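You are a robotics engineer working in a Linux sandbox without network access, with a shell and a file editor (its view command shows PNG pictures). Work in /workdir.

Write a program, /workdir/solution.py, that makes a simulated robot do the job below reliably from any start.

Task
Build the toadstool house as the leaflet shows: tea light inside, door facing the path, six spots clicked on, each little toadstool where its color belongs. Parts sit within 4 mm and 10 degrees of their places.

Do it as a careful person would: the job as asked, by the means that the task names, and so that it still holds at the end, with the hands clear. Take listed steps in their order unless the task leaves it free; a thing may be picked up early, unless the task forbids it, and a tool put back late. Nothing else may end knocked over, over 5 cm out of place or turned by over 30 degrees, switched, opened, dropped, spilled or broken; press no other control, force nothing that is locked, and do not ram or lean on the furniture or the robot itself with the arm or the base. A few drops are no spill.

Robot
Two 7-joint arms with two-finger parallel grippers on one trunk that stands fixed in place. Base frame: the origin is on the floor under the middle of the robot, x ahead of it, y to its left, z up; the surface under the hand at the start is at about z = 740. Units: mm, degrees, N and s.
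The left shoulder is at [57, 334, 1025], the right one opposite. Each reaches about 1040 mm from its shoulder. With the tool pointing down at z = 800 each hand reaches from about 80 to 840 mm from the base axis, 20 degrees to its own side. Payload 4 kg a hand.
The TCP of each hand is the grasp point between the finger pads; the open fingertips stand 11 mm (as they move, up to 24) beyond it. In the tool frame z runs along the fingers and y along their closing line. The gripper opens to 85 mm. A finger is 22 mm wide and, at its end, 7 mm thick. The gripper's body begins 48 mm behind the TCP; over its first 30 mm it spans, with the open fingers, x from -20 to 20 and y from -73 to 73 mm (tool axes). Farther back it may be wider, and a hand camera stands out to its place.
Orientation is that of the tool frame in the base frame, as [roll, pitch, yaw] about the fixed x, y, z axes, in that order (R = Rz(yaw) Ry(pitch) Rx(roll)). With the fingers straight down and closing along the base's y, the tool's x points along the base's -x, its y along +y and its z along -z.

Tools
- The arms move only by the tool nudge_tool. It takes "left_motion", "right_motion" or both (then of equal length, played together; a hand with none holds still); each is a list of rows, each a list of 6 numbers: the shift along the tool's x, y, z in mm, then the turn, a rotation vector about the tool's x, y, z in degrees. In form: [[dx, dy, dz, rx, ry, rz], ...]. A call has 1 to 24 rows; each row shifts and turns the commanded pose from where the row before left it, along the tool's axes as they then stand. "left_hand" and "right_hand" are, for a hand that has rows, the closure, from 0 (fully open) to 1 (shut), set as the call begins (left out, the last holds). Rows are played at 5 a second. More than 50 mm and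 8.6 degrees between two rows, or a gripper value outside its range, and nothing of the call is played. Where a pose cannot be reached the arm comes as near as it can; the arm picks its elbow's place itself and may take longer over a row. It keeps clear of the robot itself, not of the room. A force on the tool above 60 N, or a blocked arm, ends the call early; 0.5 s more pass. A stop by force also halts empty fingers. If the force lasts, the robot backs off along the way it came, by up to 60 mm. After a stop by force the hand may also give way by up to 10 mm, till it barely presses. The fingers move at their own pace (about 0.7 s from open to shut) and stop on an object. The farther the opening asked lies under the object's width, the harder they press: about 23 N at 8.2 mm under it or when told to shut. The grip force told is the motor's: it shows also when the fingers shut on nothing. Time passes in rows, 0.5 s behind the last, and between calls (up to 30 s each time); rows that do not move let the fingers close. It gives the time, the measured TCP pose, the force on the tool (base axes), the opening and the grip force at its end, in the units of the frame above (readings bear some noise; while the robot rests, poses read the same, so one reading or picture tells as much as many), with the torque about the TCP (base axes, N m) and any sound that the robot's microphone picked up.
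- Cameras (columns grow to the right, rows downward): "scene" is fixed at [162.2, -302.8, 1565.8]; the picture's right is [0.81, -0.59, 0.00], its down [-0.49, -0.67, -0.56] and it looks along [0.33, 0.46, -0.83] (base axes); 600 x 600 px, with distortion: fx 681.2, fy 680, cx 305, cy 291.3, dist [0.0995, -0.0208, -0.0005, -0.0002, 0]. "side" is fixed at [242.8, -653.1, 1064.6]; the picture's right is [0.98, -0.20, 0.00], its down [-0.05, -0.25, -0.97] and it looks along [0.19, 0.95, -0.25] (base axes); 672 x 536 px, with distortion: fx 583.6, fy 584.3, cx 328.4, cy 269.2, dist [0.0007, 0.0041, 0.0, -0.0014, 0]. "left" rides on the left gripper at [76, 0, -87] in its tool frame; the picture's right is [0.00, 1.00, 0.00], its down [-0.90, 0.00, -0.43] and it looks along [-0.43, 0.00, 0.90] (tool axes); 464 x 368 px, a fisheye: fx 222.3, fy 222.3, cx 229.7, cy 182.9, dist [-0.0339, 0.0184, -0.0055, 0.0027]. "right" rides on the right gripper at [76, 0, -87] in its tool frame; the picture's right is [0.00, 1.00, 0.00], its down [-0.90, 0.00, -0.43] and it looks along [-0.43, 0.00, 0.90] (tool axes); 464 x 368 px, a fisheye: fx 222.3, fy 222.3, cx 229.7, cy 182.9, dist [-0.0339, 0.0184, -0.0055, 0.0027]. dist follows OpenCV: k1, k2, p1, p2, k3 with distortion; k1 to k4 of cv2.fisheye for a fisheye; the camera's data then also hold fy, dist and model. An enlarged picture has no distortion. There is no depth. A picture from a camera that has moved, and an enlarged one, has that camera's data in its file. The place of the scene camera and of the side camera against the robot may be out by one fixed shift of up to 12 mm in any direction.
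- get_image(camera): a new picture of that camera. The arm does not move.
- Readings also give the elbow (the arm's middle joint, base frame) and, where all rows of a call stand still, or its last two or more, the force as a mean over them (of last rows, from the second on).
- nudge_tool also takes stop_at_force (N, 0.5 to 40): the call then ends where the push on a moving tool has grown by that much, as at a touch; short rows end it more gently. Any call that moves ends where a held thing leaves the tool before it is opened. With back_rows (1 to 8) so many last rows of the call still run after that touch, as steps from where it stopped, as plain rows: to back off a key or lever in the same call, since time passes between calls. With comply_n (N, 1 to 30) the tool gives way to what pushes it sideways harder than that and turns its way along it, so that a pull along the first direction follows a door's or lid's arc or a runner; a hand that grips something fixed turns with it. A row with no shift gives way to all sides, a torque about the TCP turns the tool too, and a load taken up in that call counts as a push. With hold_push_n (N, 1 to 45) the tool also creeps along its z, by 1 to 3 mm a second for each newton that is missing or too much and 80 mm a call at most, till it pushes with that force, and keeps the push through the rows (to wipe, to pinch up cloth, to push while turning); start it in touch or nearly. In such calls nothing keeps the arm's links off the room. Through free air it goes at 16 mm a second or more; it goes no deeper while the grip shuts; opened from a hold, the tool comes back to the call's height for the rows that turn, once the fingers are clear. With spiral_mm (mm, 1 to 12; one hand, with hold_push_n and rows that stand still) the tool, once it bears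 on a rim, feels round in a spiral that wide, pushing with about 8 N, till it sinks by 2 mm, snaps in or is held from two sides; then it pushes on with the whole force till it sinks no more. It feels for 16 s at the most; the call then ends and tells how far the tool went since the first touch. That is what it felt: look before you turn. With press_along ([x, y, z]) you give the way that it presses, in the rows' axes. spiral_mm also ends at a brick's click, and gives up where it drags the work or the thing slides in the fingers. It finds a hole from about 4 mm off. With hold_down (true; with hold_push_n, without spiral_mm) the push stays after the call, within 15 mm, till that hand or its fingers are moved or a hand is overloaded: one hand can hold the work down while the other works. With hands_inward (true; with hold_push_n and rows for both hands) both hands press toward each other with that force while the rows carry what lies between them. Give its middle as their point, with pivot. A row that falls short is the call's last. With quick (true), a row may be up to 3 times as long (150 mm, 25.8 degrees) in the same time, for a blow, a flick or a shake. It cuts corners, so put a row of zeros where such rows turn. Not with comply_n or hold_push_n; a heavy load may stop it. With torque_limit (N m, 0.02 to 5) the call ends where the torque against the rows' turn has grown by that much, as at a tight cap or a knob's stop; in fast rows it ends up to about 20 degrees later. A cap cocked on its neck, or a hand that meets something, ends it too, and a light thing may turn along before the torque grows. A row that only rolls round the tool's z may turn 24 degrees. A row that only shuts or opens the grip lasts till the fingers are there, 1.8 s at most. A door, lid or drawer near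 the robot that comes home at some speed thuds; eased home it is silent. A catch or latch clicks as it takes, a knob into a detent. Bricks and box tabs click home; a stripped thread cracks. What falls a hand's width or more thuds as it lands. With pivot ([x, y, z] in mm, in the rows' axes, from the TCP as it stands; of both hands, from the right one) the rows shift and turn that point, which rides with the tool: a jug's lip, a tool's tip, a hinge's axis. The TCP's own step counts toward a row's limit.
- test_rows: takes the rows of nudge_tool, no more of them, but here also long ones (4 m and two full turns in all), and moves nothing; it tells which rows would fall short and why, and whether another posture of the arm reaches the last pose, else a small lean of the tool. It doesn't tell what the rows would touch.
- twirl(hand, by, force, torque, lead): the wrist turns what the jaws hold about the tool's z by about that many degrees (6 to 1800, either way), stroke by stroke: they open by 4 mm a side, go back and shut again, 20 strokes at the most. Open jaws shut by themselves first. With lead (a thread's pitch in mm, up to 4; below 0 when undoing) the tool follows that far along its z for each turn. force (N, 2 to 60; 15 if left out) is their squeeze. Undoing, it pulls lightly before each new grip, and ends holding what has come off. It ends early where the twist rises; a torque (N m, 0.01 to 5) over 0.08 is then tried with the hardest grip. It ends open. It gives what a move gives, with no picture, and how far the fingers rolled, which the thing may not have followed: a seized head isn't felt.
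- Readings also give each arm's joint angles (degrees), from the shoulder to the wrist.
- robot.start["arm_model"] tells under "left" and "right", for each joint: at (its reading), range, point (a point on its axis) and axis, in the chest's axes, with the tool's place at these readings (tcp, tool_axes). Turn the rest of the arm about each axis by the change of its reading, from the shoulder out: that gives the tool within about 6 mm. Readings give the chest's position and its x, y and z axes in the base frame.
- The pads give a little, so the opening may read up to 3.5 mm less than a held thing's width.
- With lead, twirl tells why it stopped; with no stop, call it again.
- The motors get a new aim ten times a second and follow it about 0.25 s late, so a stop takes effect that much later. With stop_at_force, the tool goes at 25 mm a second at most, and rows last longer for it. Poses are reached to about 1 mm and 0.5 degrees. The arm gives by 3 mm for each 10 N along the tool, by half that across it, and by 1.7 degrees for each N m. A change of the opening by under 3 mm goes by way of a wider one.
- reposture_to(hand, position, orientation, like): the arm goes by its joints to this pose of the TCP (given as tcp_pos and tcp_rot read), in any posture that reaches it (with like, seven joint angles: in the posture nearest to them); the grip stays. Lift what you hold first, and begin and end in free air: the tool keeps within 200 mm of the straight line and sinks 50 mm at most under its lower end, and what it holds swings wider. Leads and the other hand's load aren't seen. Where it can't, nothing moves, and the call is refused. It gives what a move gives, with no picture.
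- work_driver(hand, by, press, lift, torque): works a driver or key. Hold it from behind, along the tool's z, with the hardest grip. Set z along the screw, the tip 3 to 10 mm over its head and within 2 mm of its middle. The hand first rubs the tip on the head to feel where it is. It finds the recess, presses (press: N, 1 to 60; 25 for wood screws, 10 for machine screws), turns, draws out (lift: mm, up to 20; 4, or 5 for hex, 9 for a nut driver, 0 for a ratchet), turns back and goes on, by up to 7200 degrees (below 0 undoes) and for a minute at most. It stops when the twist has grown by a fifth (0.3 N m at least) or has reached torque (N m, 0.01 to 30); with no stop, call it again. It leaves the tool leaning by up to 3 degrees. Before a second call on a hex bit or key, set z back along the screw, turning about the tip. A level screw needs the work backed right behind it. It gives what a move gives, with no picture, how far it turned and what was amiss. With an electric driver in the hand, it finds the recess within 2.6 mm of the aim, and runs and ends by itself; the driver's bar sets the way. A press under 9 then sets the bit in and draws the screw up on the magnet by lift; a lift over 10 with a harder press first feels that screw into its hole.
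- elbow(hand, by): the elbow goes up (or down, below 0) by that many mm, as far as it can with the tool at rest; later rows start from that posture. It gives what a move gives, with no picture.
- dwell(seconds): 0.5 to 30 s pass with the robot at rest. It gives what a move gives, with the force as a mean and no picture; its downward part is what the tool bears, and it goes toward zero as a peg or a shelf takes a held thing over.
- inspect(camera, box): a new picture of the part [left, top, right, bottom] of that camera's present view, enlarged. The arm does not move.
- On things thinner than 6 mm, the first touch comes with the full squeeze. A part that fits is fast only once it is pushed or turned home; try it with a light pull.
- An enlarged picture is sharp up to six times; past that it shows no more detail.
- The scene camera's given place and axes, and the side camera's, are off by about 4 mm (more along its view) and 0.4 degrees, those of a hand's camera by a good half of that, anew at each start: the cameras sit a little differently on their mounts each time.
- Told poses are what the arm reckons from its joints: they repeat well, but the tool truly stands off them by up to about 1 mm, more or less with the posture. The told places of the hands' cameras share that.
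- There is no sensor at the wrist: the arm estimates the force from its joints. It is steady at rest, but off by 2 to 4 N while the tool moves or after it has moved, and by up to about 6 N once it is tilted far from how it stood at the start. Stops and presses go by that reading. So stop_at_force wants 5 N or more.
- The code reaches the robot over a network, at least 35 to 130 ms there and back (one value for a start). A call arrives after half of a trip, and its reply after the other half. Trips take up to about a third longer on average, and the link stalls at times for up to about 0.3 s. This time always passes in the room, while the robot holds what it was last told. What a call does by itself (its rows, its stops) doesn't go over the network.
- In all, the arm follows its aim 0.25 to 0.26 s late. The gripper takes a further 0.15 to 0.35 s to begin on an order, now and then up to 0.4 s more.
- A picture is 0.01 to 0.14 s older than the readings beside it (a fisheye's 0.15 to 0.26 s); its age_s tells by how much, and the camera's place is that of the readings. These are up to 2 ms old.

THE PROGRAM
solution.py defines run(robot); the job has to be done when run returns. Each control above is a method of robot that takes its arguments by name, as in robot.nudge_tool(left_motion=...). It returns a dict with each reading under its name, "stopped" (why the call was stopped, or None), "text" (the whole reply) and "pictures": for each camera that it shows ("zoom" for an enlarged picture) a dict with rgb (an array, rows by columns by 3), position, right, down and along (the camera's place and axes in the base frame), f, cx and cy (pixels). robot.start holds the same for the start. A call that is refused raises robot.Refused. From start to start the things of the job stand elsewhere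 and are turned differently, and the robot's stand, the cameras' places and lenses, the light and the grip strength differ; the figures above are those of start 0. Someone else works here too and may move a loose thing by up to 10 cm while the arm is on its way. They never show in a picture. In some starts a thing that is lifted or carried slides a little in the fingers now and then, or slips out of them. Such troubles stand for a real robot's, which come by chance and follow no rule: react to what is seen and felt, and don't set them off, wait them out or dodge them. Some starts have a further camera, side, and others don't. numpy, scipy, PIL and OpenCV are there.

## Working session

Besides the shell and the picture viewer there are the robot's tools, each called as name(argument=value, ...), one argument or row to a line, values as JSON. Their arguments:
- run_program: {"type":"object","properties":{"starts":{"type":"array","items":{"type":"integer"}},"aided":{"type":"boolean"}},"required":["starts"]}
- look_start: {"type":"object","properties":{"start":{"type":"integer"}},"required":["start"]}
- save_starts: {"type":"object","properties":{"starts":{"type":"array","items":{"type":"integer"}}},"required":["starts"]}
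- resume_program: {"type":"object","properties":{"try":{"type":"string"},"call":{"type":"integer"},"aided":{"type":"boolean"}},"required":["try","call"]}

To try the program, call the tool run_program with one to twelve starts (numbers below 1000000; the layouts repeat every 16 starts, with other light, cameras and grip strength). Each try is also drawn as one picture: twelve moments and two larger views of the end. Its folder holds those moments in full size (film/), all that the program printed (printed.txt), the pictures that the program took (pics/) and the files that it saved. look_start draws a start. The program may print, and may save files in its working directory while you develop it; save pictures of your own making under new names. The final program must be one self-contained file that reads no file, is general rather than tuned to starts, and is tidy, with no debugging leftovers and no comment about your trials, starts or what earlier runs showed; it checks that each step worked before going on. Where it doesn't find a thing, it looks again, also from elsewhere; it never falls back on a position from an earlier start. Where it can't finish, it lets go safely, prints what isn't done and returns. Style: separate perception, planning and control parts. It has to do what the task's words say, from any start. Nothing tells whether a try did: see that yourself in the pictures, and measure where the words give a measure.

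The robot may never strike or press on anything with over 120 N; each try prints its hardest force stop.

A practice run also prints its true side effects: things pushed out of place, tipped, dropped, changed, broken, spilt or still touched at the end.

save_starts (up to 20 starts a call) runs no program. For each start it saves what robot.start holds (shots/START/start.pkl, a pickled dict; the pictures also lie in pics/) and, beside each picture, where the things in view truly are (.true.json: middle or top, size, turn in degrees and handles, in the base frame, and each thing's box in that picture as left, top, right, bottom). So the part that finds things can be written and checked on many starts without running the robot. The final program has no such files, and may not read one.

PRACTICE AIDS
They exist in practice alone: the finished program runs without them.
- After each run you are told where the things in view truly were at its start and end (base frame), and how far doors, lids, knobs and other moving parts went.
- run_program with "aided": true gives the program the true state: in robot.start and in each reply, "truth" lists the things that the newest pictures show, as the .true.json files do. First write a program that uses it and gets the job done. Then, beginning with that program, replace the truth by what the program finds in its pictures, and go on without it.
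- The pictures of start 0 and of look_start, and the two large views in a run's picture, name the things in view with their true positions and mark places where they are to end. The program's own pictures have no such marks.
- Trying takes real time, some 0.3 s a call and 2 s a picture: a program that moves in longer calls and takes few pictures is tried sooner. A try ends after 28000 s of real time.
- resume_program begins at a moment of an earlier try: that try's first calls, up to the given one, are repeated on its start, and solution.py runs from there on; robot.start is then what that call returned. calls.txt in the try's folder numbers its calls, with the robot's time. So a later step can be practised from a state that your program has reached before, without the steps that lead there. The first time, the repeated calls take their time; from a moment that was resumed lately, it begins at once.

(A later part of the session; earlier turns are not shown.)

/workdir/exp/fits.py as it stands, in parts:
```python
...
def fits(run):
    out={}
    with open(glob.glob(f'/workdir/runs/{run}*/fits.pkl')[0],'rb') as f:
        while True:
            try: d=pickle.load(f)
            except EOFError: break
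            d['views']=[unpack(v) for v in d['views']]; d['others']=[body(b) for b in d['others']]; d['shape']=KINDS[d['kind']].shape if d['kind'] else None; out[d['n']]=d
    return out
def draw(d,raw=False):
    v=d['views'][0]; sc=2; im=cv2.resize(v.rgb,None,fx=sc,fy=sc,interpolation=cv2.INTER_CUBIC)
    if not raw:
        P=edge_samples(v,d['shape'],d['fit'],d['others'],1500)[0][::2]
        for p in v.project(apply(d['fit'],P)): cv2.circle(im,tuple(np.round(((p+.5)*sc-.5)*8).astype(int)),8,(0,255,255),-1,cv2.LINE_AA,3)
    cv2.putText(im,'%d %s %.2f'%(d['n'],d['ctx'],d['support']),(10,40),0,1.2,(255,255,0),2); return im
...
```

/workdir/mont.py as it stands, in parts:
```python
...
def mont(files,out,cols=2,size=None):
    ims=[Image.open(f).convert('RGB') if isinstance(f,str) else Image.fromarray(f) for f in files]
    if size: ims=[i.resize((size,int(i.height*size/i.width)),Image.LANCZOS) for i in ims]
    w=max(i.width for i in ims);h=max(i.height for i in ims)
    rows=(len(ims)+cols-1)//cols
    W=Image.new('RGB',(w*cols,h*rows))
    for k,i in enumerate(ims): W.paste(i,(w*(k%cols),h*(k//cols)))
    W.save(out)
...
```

```bash
cd /workdir; awk '$2>="c505" && $2<="c514" && length($2)==4' runs/017_start28/log.txt | cut -c1-330; cat > /tmp/t1.py <<'E'
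exec(open('/workdir/exp/st.py').read())
A=fits('017_start28'); B=fits('017_start39'); C=fits('017_start20')
mont([draw(A[n]) for n in (33,35,42)]+[draw(B[n]) for n in (31,33,44)]+[draw(C[n]) for n in (100,101,108)],'/tmp/o.png',3,520)
E
OMP_NUM_THREADS=1 python3 /tmp/t1.py; awk '/STEP 15/,/STEP 16/' runs/017_start20/log.txt | grep -E "fit|left \[|PRESS" | cut -c1-150
```

```text
1901 c506    l 17 {'left_hand': 0.01} [441.7  86.2 892.1] J [  77   53   82  100  126  -77 -172] w 84.8 F [-0.1  0.1 -0.1] chain [-0.8 -0.2 -1.2] [0.2 0.1 0.1]
1905 c508    l 16 {'left_hand': 0.01} [428.3  98.3 892. ] J [  73   84  120  104  104 -117 -175] w 84.8 F [ 0.6 -0.4 -0.1] left hand out of reach, approached as far as the arm can: row 6 (row 6: joint 6, 7 at its end (1 is at the shoulder); short by 1.0 mm and 4.0 degrees) chain [ 30.7 -24.6  -1.2] [  0.3  -0.2 -62.3]
1906 c509    l 9 {'left_hand': 0.01} [428.1  99.5 892. ] J [  73   84  120  104  104 -117 -175] w 84.8 F [ 1.1 -0.1 -0.2] left hand out of reach, approached as far as the arm can: row 1 (row 1: joint 6, 7 at its end (1 is at the shoulder); short by 4.0 mm and 7.0 degrees) chain [66.7 -6.6 -1.3] [   0.3   -0.6 -124.2]
1906 c509 SETBACK the left arm fell short
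1907 c510    l 6 {} [427.4 101.2 926.6] J [  73   79  121  102  108 -118 -176] w 84.8 F [ 0.7  0.4 -1.1] left hand out of reach, approached as far as the arm can: row 2 (row 2: joint 6, 7 at its end (1 is at the shoulder); short by 18.0 mm and 0.0 degrees) chain [  66.    -6.5 -124.7] [   0.2   -1.1 -124.2]
1908 c511    l 13 {'left_hand': 0.01} [427.  102.3 926.6] J [  73   79  121  102  108 -117 -175] w 84.8 F [ 0.5  0.2 -1.3] left hand out of reach, approached as far as the arm can: row 3 (row 3: joint 6, 7 at its end (1 is at the shoulder); short by 2.0 mm and 4.0 degrees) chain [ 66.1  32.6 -90.7] [ -0.1   2.1 173.9]
1909 c512    l 9 {'left_hand': 0.01} [425.8 103.  925.5] J [  73   80  121  102  108 -117 -176] w 84.8 F [ 0.7  0.6 -0.8] left hand out of reach, approached as far as the arm can: row 1 (row 1: joint 6, 7 at its end (1 is at the shoulder); short by 5.0 mm and 7.0 degrees) chain [ 32.5  51.  -57.7] [  0.    1.8 112.5]
1909 c512 SETBACK the left arm fell short
1920 c512    fit102 examine orange toadstool [399.21  79.7 ] 34.189080308462565 q 0.84 rest 3 [399.47  77.49 762.84] lean 180 11s
1925 c512 parts [('rack', 0.87, 0, 575, -90), ('fence', 0.85, 0, 585, -134), ('fence', 0.84, 0, 585, -46), ('orange', 0.84, 3, 399, 77)]
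1925 c512 STEP 15 orange toadstool
1946 c513    test left hand would fall short: row 1, 2, 3, 4, 5 (row 1: joint 6, 7 at its end (1 is at the shoulder); short by 54.0 mm and 30.0 degrees; another posture of the arm reaches the last pose)
1947 c514    test left hand would fall short: row 1, 2, 3 (row 1: joint 6, 7 at its end (1 is at the shoulder); short by 54.0 mm and 30.0 degrees; another posture of the arm reaches the last pose)
1739 c450    fit95 locate orange toadstool True q 0.92 rest 0 [698.54  -4.9  763.45] [ 0.5  -0.22 -0.03] 0.8
1920 c504    fit96 examine orange toadstool [486.68 -40.09] 34.189080308462565 q 0.78 rest 1 [485.96 -41.84 759.23] lean 55 15s
1953 c509    fit97 locate orange toadstool True q 0.74 rest 1 [485.28 -42.92 759.15] [-0.73 -1.08 -0.08] 0.1
1975 c516    fit98 anchor garden base sup 0.50 n 339 [ 0.22  0.35 -0.17] [-0.04  0.02 -0.24]
1978 c517    fit99 load orange toadstool sup 0.75 n 314 [0.14 0.07 0.44] [ 0.21  1.26 -0.06]
1985 c519    fit100 load orange toadstool sup 0.83 n 315 [0.3  0.06 0.29] [ 0.22  1.6  -0.07]
1987 c520    fit101 anchor garden base sup 0.59 n 331 [ 0.21 -0.02 -0.29] [-0.05  0.03  0.16]
1991 c522       left [ 0.23 -0.43 15.88] 0.41
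1995 c523       left [ 0.23 -0.33 17.78] 0.13
1997 c524    PRESS False [-0.27  0.57 14.58] 
1998 c525    fit102 load orange toadstool sup 0.80 n 316 [0.32 0.08 0.3 ] [ 0.21  1.8  -0.06]
2000 c526    fit103 anchor garden base sup 0.60 n 326 [-0.17  0.15 -0.41] [-0.02  0.01  0.03]
2005 c528       left [-0.25  0.7  16.63] 0.39
2009 c529       left [-0.65 -0.4  17.83] 0.12
2011 c530    PRESS False [ 0.55  0.4  14.93] 
2012 c531    fit104 load orange toadstool sup 0.83 n 315 [0.33 0.08 0.28] [ 0.23  1.78 -0.07]
2013 c532    fit105 anchor garden base sup 0.60 n 333 [ 0.03 -0.12 -0.48] [-0.04  0.03 -0.01]
2018 c534       left [ 0.58  0.9  16.4 ] 0.15
2021 c535       left [ 0.08  0.6  18.  ] 0.15
2023 c536    PRESS False [ 0.38 -0.6  14.4 ] 
2024 c537    fit106 load orange toadstool sup 0.83 n 312 [0.18 0.1  0.34] [ 0.2   1.23 -0.06]
2026 c538    fit107 anchor garden base sup 0.57 n 324 [ 0.02 -0.08 -0.45] [-0.04  0.02  0.01]
2030 c540       left [-0.16 -0.44 16.21] 0.55
2034 c541       left [-0.16 -0.54 18.11] 0.40
2036 c542    PRESS False [ 0.04  0.46 14.81] 
2038 c543    fit108 load orange toadstool sup 0.80 n 315 [0.18 0.08 0.36] [ 0.16  1.32 -0.04]
2039 c544    fit109 anchor garden base sup 0.59 n 334 [-0.1  -0.   -0.46] [-0.03  0.02 -0.03]
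2047 c546       left [-0.45 -0.58  5.73] 0.28
2047 c546    PRESS True [-0.45 -0.58  0.83] 
2054 c549    fit110 seated orange toadstool sup 0.90 n 209 [-0.1   0.51  0.55] [-0.   -0.23  0.05]
```

View /tmp/o.png

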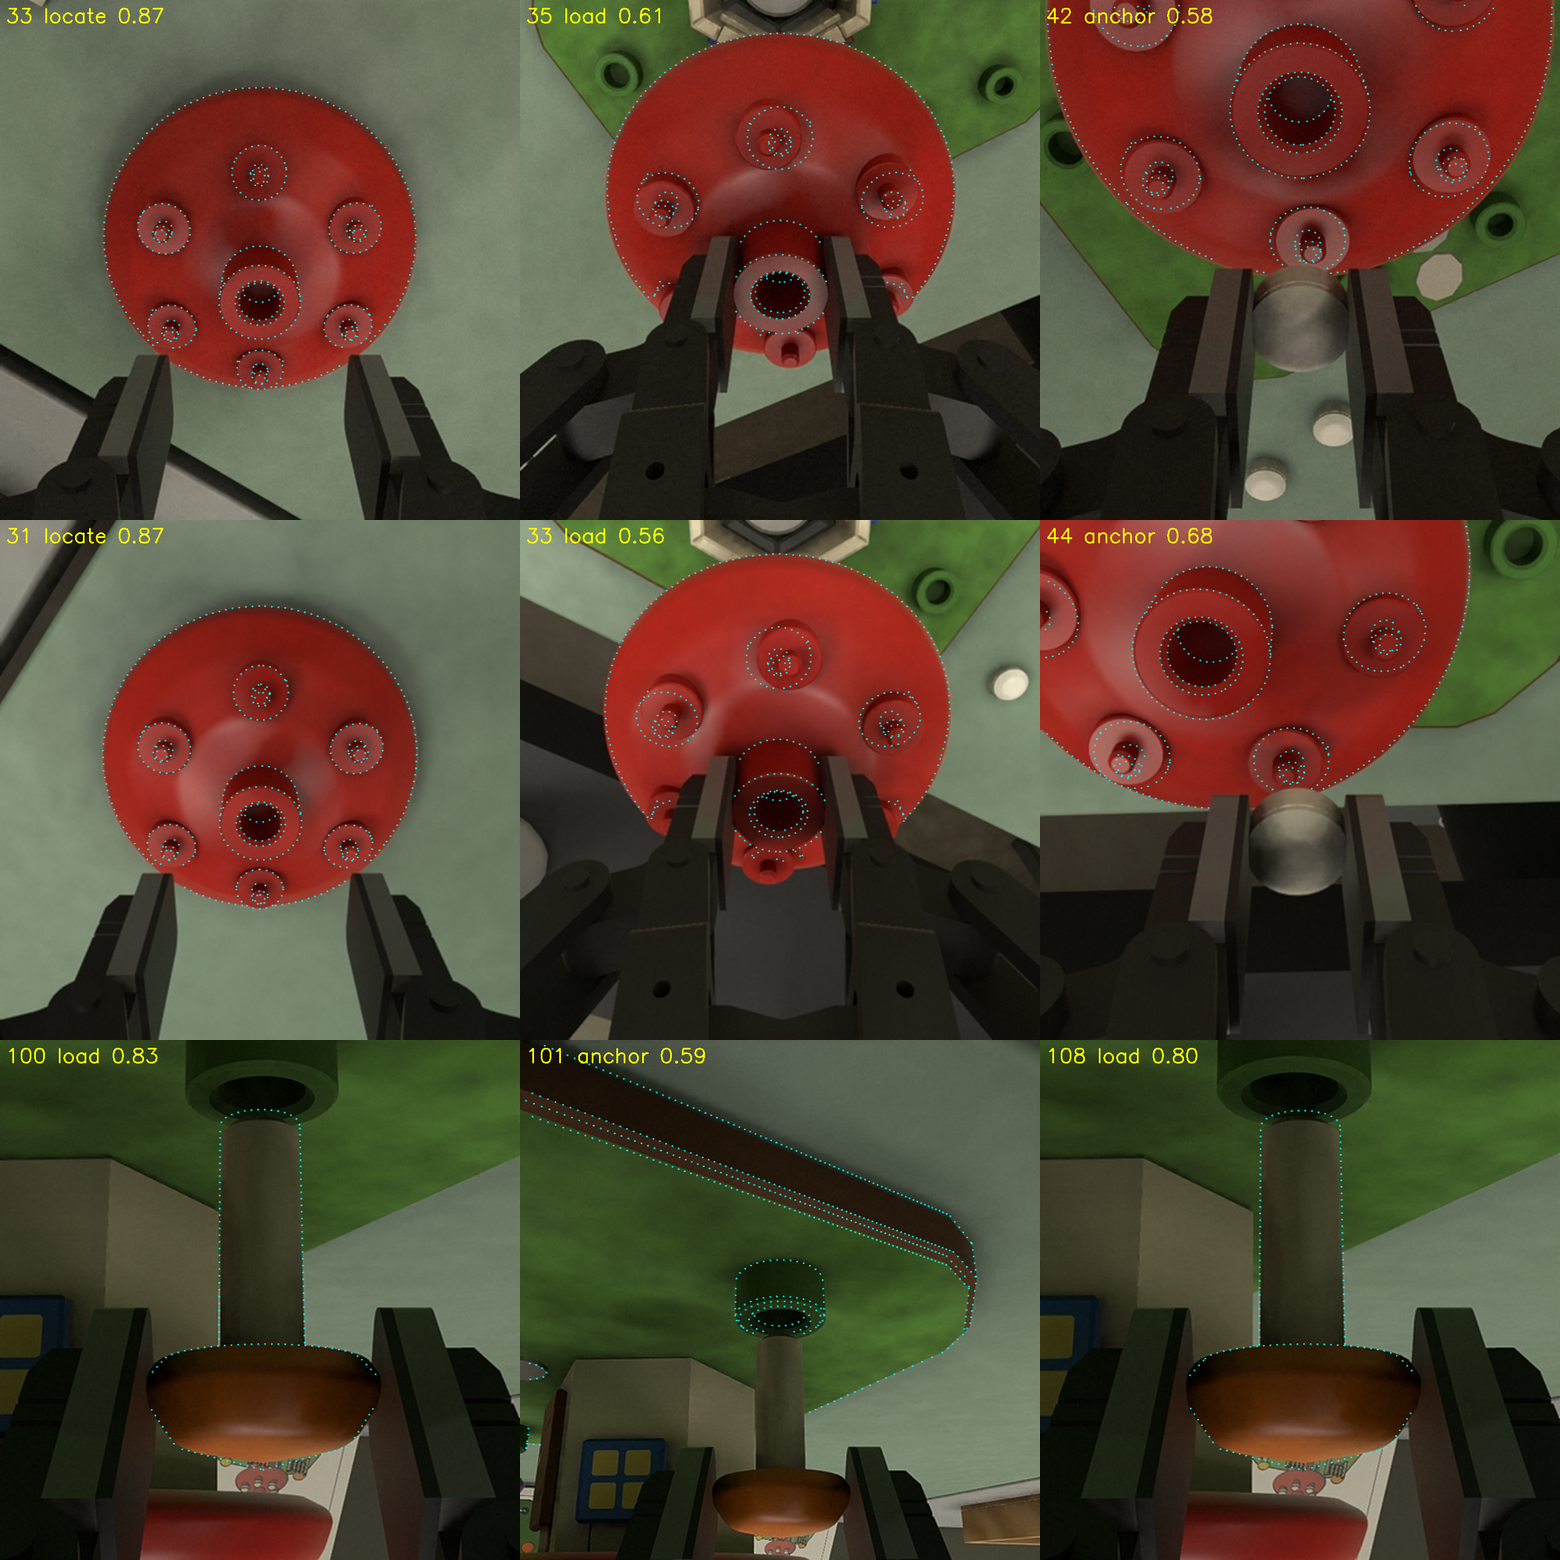

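```bash
cd /workdir; ls; wc -l src/*; cat build.py
```

```text
build.py
exp
mont.py
pics
runs
shots
solution.py
src
src_bak_013
src_bak_014
src_bak_1400
start0
   214 src/a_geometry.py
   225 src/b_kit.py
   259 src/c_edges.py
   425 src/d_search.py
   396 src/e_plan.py
   216 src/f_control.py
   206 src/g_scout.py
   297 src/h_job.py
   133 src/z_dev.py
  2371 total
"""build.py [final | STATE.pkl]"""
import glob,sys,os
arg=sys.argv[1] if len(sys.argv)>1 else None
parts=[open(f).read().strip('\n') for f in sorted(glob.glob('/workdir/src/[a-y]_*.py'))]
text='\n\n\n'.join(parts)+'\n'
if arg!='final': text+='\nRESUME = %r\nDROPS = %s\n'%(arg,os.environ.get('DROPS',0))+open('/workdir/src/z_dev.py').read()
open('/workdir/solution.py','w').write(text); compile(text,'solution.py','exec'); print(len(text.splitlines()),'lines')
```

```bash
cd /workdir; cat src/a_geometry.py src/b_kit.py
```

```text
"""Builds the toadstool house of the leaflet with a two-armed robot.

The file is laid out in parts: geometry, the kit and the hand as solid models,
perception (pictures -> poses), planning (poses -> grasps), control (grasps ->
motions) and the job itself.  Units are mm, degrees and N.
"""
import contextlib
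import functools
import itertools
from dataclasses import dataclass, replace

import cv2
import numpy as np
from scipy import ndimage, optimize
from scipy.spatial import cKDTree
from scipy.spatial.transform import Rotation, Slerp

# =============================================================================
# Geometry
# =============================================================================

X, Y, Z = np.eye(3)


def unit(v):
    v = np.asarray(v, float)
    return v / np.maximum(np.linalg.norm(v, axis=-1, keepdims=True), 1e-12)


def wrap(degrees, period=360.0):
    return (degrees + period / 2) % period - period / 2


def angle_between(a, b):
    return np.degrees(np.arccos(np.clip(np.sum(unit(a) * unit(b), axis=-1), -1, 1)))


def turn(vector):
    """Rotation matrix of a rotation vector given in degrees."""
    return cv2.Rodrigues(np.radians(np.asarray(vector, float)))[0]


def turn_vector(matrix):
    return Rotation.from_matrix(matrix[:3, :3]).as_rotvec(degrees=True)


def turn_onto(a, b):
    """The least rotation that takes direction a onto direction b."""
    axis = np.cross(a, b)
    if np.linalg.norm(axis) < 1e-9:
        axis = np.cross(a, X if abs(unit(a)[0]) < 0.9 else Y)
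    return turn(unit(axis) * angle_between(a, b))


def pose(rotation=None, at=(0, 0, 0)):
    result = np.eye(4)
    if rotation is not None:
        result[:3, :3] = rotation
    result[:3, 3] = at
    return result


def flat_pose(x, y, z=0.0, yaw=0.0):
    return pose(turn(Z * yaw), (x, y, z))


def small_motion(by):
    """The pose of three shifts and three turns."""
    return pose(turn(by[3:]), by[:3])


def inverse(frame):
    return np.linalg.inv(frame)


def apply(frame, points):
    return np.asarray(points, float) @ frame[:3, :3].T + frame[:3, 3]


def shifted(frame, shift):
    return pose(frame[:3, :3], frame[:3, 3] + shift)


def turned_about(frame, vector, point):
    rotation = turn(vector)
    return pose(rotation, point - rotation @ point) @ frame


def yaw_of(frame):
    return np.degrees(np.arctan2(frame[1, 0], frame[0, 0]))


def gap_between(a, b):
    """How far two poses are apart: mm and degrees."""
    return np.linalg.norm(a[:3, 3] - b[:3, 3]), np.linalg.norm(turn_vector(inverse(a) @ b))


def paced(poses, mm, degrees):
    """Poses along the same way, at most so far apart; a repeated pose becomes a short halt."""
    poses = np.array(poses)
    spans = np.max([gap_between(a, b) for a, b in zip(poses, poses[1:])] / np.array([mm, degrees]), axis=1)
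    times = np.r_[0, np.cumsum(np.where(spans < 1e-4, 0.8, spans))]
    ticks = np.linspace(0, times[-1], int(np.ceil(times[-1])) + 1)
    rotations = Slerp(times, Rotation.from_matrix(poses[:, :3, :3]))(ticks).as_matrix()
    places = np.stack([np.interp(ticks, times, poses[:, k, 3]) for k in range(3)], 1)
    return [pose(rotation, place) for rotation, place in zip(rotations, places)]


def lean_of(frame):
    return angle_between(frame[:3, 2], Z)


def directions(count):
    """Unit vectors spread evenly over the sphere."""
    z = np.linspace(1, -1, count)
    around = np.arange(count) * np.pi * (3 - np.sqrt(5))
    return np.c_[np.sqrt(1 - z ** 2) * np.cos(around), np.sqrt(1 - z ** 2) * np.sin(around), z]


@dataclass
class Solid:
    """A body of one colour, given by a stack of rings (ring, corner, xyz)."""
    colour: str
    rings: np.ndarray
    smooth: bool = False        # rounded: only its outline shows, no creases

    def moved(self, frame):
        return Solid(self.colour, apply(frame, self.rings), self.smooth)


def lathe(colour, profile, at=(0, 0), sides=28, smooth=False):
    """A turned body; the profile (radius, height) runs outward, up and inward."""
    angles = np.arange(sides) * 2 * np.pi / sides
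    return Solid(colour, np.array([np.c_[at[0] + r * np.cos(angles), at[1] + r * np.sin(angles),
                                         np.full(sides, z)] for r, z in profile]), smooth)


def prism(colour, outline, low, high, bevel=0.0):
    """An upright body over a convex, anticlockwise outline, its top edge bevelled."""
    outline = np.asarray(outline, float)
    inward = unit(np.roll(outline, -1, 0) - outline) @ np.array([[0, 1], [-1, 0]])
    before = np.roll(inward, 1, 0)
    inset = outline + bevel * (inward + before) / (1 + np.sum(inward * before, 1, keepdims=True))
    middle = np.tile(outline.mean(0), (len(outline), 1))
    levels = [(middle, low), (outline, low), (outline, high - bevel)]
    levels += [(inset, high), (middle, high)] if bevel else [(middle, high)]
    return Solid(colour, np.array([np.c_[ring, np.full(len(ring), z)] for ring, z in levels]))


def block(colour, xs, ys, zs, bevel=0.0):
    corners = [(xs[0], ys[0]), (xs[1], ys[0]), (xs[1], ys[1]), (xs[0], ys[1])]
    return prism(colour, corners, zs[0], zs[1], bevel)


class Shape:
    """Solids joined into a mesh, with its edges and the faces on either side of them."""

    def __init__(self, solids):
        self.solids = list(solids)
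        triangles, colours, ends, normals, smooth = [], [], [], [], []
        for solid in self.solids:
            a, b = solid.rings[:-1], np.roll(solid.rings[:-1], -1, 1)
            d, c = solid.rings[1:], np.roll(solid.rings[1:], -1, 1)
            normal = unit(np.cross(c - a, d - b))
            triangles += [np.stack(t, 2).reshape(-1, 3, 3) for t in ((a, b, c), (a, c, d))]
            colours += [solid.colour] * (2 * a.size // 3)
            padded = np.concatenate([-normal[:1], normal, -normal[-1:]])
            ends += [np.stack([solid.rings, np.roll(solid.rings, -1, 1)], 2), np.stack([a, d], 2)]
            normals += [np.stack([padded[:-1], padded[1:]], 2),
                        np.stack([np.roll(normal, 1, 1), normal], 2)]
            smooth += [solid.smooth] * ((solid.rings.size + a.size) // 3)
        triangles = np.concatenate(triangles)
        areas = np.cross(triangles[:, 1] - triangles[:, 0], triangles[:, 2] - triangles[:, 0])
        real = np.linalg.norm(areas, axis=1) > 1e-6
        self.triangles, self.area_vectors = triangles[real], areas[real] / 2
        self.colours = np.array(colours)[real]
        ends = np.concatenate([e.reshape(-1, 2, 3) for e in ends])
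        normals = np.concatenate([n.reshape(-1, 2, 3) for n in normals])
        real = np.linalg.norm(ends[:, 0] - ends[:, 1], axis=1) > 1e-6
        self.edges, self.edge_normals = ends[real], normals[real]
        bend = angle_between(self.edge_normals[:, 0], self.edge_normals[:, 1])
        self.sharp = (bend > 37) & ~np.array(smooth)[real]
        self.corners = np.concatenate([s.rings.reshape(-1, 3) for s in self.solids])
        self.middle = (self.corners.min(0) + self.corners.max(0)) / 2
        self.radius = np.linalg.norm(self.corners - self.middle, axis=1).max()

    def skin(self):
        """Points that cover the surface, about 1.2 mm apart."""
        points = [self.corners]
        for a, b, c in self.triangles:
            steps = int(max(np.linalg.norm(b - a), np.linalg.norm(c - a), np.linalg.norm(c - b)) / 1.2) + 1
            u, v = np.triu_indices(steps + 1)
            points.append(a + np.outer(u, b - a) / steps + np.outer(steps - v, c - a) / steps)
        points = np.vstack(points)
        cells = np.round(points / [0.9, 0.9, 0.6]).astype(np.int64) @ [1, 10 ** 4, 10 ** 8]
        return points[np.unique(cells, return_index=True)[1]]

    def skin_tree(self):
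        return cKDTree(self.skin)

    def patches(self):
        """Equal shares of the surface: their middles, area vectors and colours."""
        count = 360
        run = np.cumsum(np.linalg.norm(self.area_vectors, axis=1))
        face = np.searchsorted(run, (np.arange(count) + 0.5) * run[-1] / count)
        weights = np.random.default_rng(0).dirichlet((1, 1, 1), count)
        return (np.einsum("nk,nkj->nj", weights, self.triangles[face]),
                unit(self.area_vectors[face]) * run[-1] / count, self.colours[face])

    def lowest(self, frame):
        return apply(frame, self.corners)[:, 2].min()


# =============================================================================
# The kit and the hand as solid models
# =============================================================================
# A part's frame has its origin under its middle and z up, as it stands in the house.
# Fronts (the path, the door, the window panes) face -y.

LAWN = 12.5                     # height of the base's top
RACK_TOP = 10.0
HOUSE_AT = (0.0, 30.0)
TOADSTOOL_AT = {"orange": (-92.0, 30.0), "yellow": (92.0, 42.0), "purple": (88.0, -14.0)}
FENCE_AT = [(-50.0, -70.0), (50.0, -70.0)]
STUD_AT = [(37 * np.cos(a), 37 * np.sin(a)) for a in np.radians(np.arange(6) * 60)]
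HEX = 1 / np.cos(np.pi / 6)     # corner radius of a hexagon per distance of its sides


def socket(colour, at, outer, inner, low, high):
    return lathe(colour, [(outer, low), (outer, high - 0.8), (outer - 0.8, high), (inner + 1.4, high),
                          (inner, high - 1.4), (inner, low), (0, low)], at, 24)


def base_solids():
    def outline(inset):
        corner = np.array([(120 - inset, 60 - 0.2 * inset), (114.3 - 0.85 * inset, 73.9 - 0.55 * inset),
                           (93.9 - 0.55 * inset, 94.3 - 0.85 * inset), (80 - 0.2 * inset, 100 - inset)])
        half = np.vstack([corner, corner[::-1] * [-1, 1]])
        return np.vstack([half, -half])

    kerb = [(26.8, LAWN), (26.8, 18), (25.3, 19.5), (21.2, 19.5), (19.7, 18), (19.7, LAWN)]
    solids = [prism("brown", outline(0), 0, 10), prism("grass", outline(2), 10, LAWN),
              lathe("stone", [(r * HEX, z) for r, z in kerb], HOUSE_AT, 6)]
    solids += [lathe("stone", [(9.3, LAWN + 0.8), (0, LAWN + 0.8)], at, 12)
               for at in ((0.5, -18), (-3, -40), (3, -63), (-1, -85))]
    solids += [socket("grass", at, 10.6, 6.0, LAWN, 22.5) for at in TOADSTOOL_AT.values()]
    solids += [socket("grass", (x + dx, y), 9.2, 4.5, LAWN, 22.5) for x, y in FENCE_AT for dx in (-22, 22)]
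    return solids


def rack_solids():
    solids = [block("wood", (-84.4, 84.4), (-99.4, 99.4), (0, RACK_TOP))]
    solids += [socket("wood", (x, 9.7), 9.5, 4.8, RACK_TOP, 20.2) for x in (-66, -22, 22, 66)]
    solids += [socket("wood", (x, 72.4), 10.8, 6, RACK_TOP, 20.2) for x in (-60, 0, 60)]
    solids += [socket("wood", (62.6, -70), 11.7, 6.8, RACK_TOP, 20.2)]
    return solids + [block("wood", (-82.6, 43.4), (y - 2.1, y + 2.1), (RACK_TOP, 16)) for y in (-70.3, -51.2)]


def tea_light_solids():
    return [lathe("white", [(0, 0), (19, 0), (19, 14.5), (17.5, 16), (0, 16)]),
            lathe("beige", [(3, 16), (4.3, 22), (0, 36)], sides=16, smooth=True)]


def wall_solids():
    outer, inner, slot = 32.5, 27.5, 9.0
    far, near = outer * HEX / 2, inner * HEX / 2
    solids = []
    for side, sill in ((0, 8.8), (60, 27.8), (-60, 27.8), (120, None), (180, None), (-120, None)):
        if sill is None:
            pieces = [prism("beige", [(-far, -outer), (far, -outer), (near, -inner), (-near, -inner)], 0, 62, 1)]
        else:
            pieces = [prism("beige", [(-far, -outer), (-slot, -outer), (-slot, -inner), (-near, -inner)], 0, 62, 1),
                      prism("beige", [(slot, -outer), (far, -outer), (near, -inner), (slot, -inner)], 0, 62, 1),
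                      block("beige", (-slot, slot), (-outer, -inner), (0, sill))]
        solids += [piece.moved(flat_pose(0, 0, 0, side)) for piece in pieces]
    return solids


def panel_solids(colour, height):
    solids = [block(colour, (-12.4, 12.4), (-6, -2.6), (0, height - 9.2)),
              block("beige", (-8.45, 8.45), (-2.6, 3.5), (0.4, height)),
              block("beige", (-11.4, 11.4), (3.5, 6), (0, height - 9.2))]
    if colour == "blue":
        solids += [block("pane", (x, x + 7.7), (-6.15, -6), (z, z + 7.7)) for x in (-8.7, 1) for z in (2.9, 12.6)]
    return solids


def roof_solids():
    dome = [(0, 6), (57, 6), (61, 10), (55.8, 20.6), (31.8, 34.5), (13, 38), (0, 38)]
    solids = [lathe("beige", [(0, 0), (26.7 * HEX, 0), (26.7 * HEX, 6)], sides=6),
              lathe("red", dome, sides=40, smooth=True),
              lathe("red", [(13, 38), (13, 56), (7.8, 56), (6.6, 54.8), (6.6, 41), (0, 41)])]
    for at in STUD_AT:
        solids += [lathe("red", [(8.8, 25), (8.8, 36.6), (0, 36.6)], at, 20),
                   lathe("red", [(2.9, 36.6), (2.9, 42), (1.9, 43), (0, 43)], at, 12)]
    return solids


def spot_solids():
    return [lathe("white", [(0, 6), (3.2, 6), (3.2, 1.2), (4.4, 0), (9.62, 0), (9.62, 7.4), (6.2, 10.7), (0, 12)])]


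def chimney_solids():
    return [lathe("slate", [(0, 0), (5.95, 0), (5.95, 15)]),
            lathe("slate", [(0, 15), (9.5, 15), (9.5, 36)]),
            lathe("slate", [(0, 36), (12, 36), (12, 40.5), (10.5, 42), (0, 42)])]


def toadstool_solids(colour, radius, height):
    cap = [(0, height - 13.4), (0.8 * radius, height - 13.4), (radius, height - 9.8),
           (0.69 * radius, height - 2.8), (0, height)]
    return [lathe("beige", [(0, 0), (5.5, 0), (5.5, height - 13.4)], sides=20), lathe(colour, cap, smooth=True)]


def fence_solids():
    solids = [lathe("beige", [(0, 0), (4, 0), (4, 42.5), (2.5, 44), (0, 44)], (x, 0), 16) for x in (-22, 22)]
    solids += [block("beige", (x - 2.6, x + 2.6), (-3.1, 3.1), (13.5, 40.4)) for x in (-10.4, 0, 10.4)]
    return solids + [block("beige", (-19, 19), (-2, 2), (z - 2, z + 2)) for z in (19.6, 31.6)]


@dataclass
class Grip:
    """Where the pads take a part, in the part's frame."""
    centre: tuple
    across: np.ndarray          # the closing line
    width: float
    depth: float                # how far the fingertips best reach past the centre
    tilts: tuple = (-180, 180)  # turn of the hand about the closing line, 0 from above
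    cost: float = 0.0


@dataclass(eq=False)
class Kind:
    name: str
    shape: Shape
    marks: tuple = ()           # colours that give it away
    symmetry: int = 1           # how often it repeats about z; ROUND for a turned part
    rests: tuple = ((0, 0, 0),)  # turns in which it lies still, from upright to upside down
    grips: tuple = ()
    entry: float = 0.0          # how far it slides into its place
    count: int = 1
    sure: float = 0.7           # the quality from which one close look tells that it stands upright


ROUND = 24
FLAT_RESTS = ((0, 0, 0), (90, 0, 0), (-90, 0, 0), (0, 90, 0), (0, -90, 0))


def lying(*leans):
    return tuple((lean, 0, 0) for lean in (0, *leans))


def panel_kind(name, colour, height, entry, count):
    top = height - 9.2
    grips = (Grip((0, 0, top - 6), Y, 12, 14),
             Grip((0, -4.3, top - 6), X, 24.8, 5, (-10, 100), 8),
             Grip((0, 4.7, top - 6), X, 22.8, 3.5, (-100, -25), 8))
    return Kind(name, Shape(panel_solids(colour, height)), (colour, "beige"), 1, FLAT_RESTS, grips, entry,
                count=count)


def toadstool_kind(colour, radius, height):
    return Kind(colour + " toadstool", Shape(toadstool_solids(colour, radius, height)), (colour,), ROUND,
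                lying(74, 122, 165), (Grip((0, 0, height - 9.8), X, 2 * radius, 20),), 10)


BASE = Kind("garden base", Shape(base_solids()), ("grass",))
STONEWORK = Shape(solid for solid in BASE.shape.solids if solid.colour == "stone")
RACK = Kind("rack", Shape(rack_solids()), ("wood",))
TEA_LIGHT = Kind("tea light", Shape(tea_light_solids()), ("white",), ROUND, lying(90, 134),
                 (Grip((0, 0, 12), X, 38, 3.2),), 7)
WALL = Kind("wall", Shape(wall_solids()), ("beige",), 1, ((0, 0, 0),),
            (*[Grip(tuple(turn(Z * a) @ [0, 30, 54]), turn(Z * a) @ Y, 5, 20, (-20, 20)) for a in (0, 60, -60)],
             *[Grip((0, 0, 48), turn(Z * a) @ X, 75, 12, (-60, 60), 70) for a in (0, 60, -60)]), 7)
DOOR = panel_kind("door", "brown", 52, 52.6, 1)
WINDOW = panel_kind("window", "blue", 33, 33.4, 2)
ROOF = Kind("roof", Shape(roof_solids()), ("red",), 6, ((0, 0, 0),), (Grip((0, 0, 50), Y, 26, 10, (-20, 20)),), 6)
SPOT = Kind("spot", Shape(spot_solids()), ("white",), ROUND, lying(90, 168), (Grip((0, 0, 4.5), X, 19, 3),), 6.4, 6, 0.9)
CHIMNEY = Kind("chimney", Shape(chimney_solids()), ("slate",), ROUND, lying(83, 180),
               (Grip((0, 0, 38.3), X, 24, 18),), 15)
TOADSTOOLS = {colour: toadstool_kind(colour, radius, height)
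              for colour, radius, height in (("purple", 12.7, 36), ("yellow", 13.7, 40), ("orange", 15.6, 46))}
FENCE = Kind("fence", Shape(fence_solids()), ("beige",), 2, ((0, 0, 0), (90, 0, 0)),
             (Grip((0, 0, 33), Y, 6.3, 16, (-20, 20)), Grip((0, 0, 34), X, 52, 14, cost=15)), 10, count=2)
PARTS = (ROOF, WALL, TEA_LIGHT, FENCE, DOOR, *TOADSTOOLS.values(), WINDOW, CHIMNEY, SPOT)


@dataclass(eq=False)
class Step:
    """One part of the leaflet: its kind, what it goes onto and its pose on that."""
    kind: Kind
    onto: Kind
    seat: np.ndarray
    clicks: bool = False


def leaflet_steps():
    def slot(side, sill):
        return flat_pose(0, 0, 0, side) @ flat_pose(0, -30.45, sill)

    return [Step(TEA_LIGHT, BASE, flat_pose(*HOUSE_AT, LAWN)),
            Step(WALL, BASE, flat_pose(*HOUSE_AT, LAWN)),
            Step(WINDOW, WALL, slot(60, 28.6)), Step(WINDOW, WALL, slot(-60, 28.6)), Step(DOOR, WALL, slot(0, 9.4)),
            Step(ROOF, WALL, flat_pose(0, 0, 56)),
            *[Step(SPOT, ROOF, flat_pose(*at, 36.6), clicks=True) for at in STUD_AT],
            Step(CHIMNEY, ROOF, flat_pose(0, 0, 41)),
            *[Step(kind, BASE, flat_pose(*TOADSTOOL_AT[colour], LAWN)) for colour, kind in TOADSTOOLS.items()],
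            *[Step(FENCE, BASE, flat_pose(*at, LAWN)) for at in FENCE_AT]]


FULL_OPENING = 85.0
CAMERA_AT = (76.0, 0.0, -87.0)


def fingertip(opening):
    """How far the fingertips stand beyond the TCP; they swing on an arc."""
    return np.sqrt(57.5 ** 2 - (opening / 2 - 5.7) ** 2) - 33


def hand_boxes(opening, widest):
    """The hand as boxes (x, y and z ranges) while the fingers move between two openings."""
    tip, near, far = fingertip(opening), opening / 2, widest / 2
    finger = [((-11, 11), (near, far + 7), (tip - 37.5, tip)),
              ((-8.5, 8.5), (near + 7, far + 14), (tip - 37.5, tip - 6)),
              ((-15, 15), (near + 1, far + 33), (tip - 55, tip - 37.5))]
    span = min(75, far + 49)
    return (finger + [(x, (-y[1], -y[0]), z) for x, y, z in finger]
            + [((-21, 21), (-span, span), (tip - 70, tip - 55)), ((-22, 22), (-75, 75), (-100, tip - 70)),
               ((-40, 40), (-42, 42), (-140, -76)), ((-48, 48), (-48, 48), (-340, -140)),
               ((62, 104), (-18, 18), (-125, -84)), ((-60, -36), (-18, 18), (-130, -86)),
               ((38, 88), (-48, 48), (-178, -148))])


@functools.lru_cache(64)
def hand_shape(opening):
    return Shape(block("black", *box) for box in hand_boxes(opening, opening)[:8])
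```

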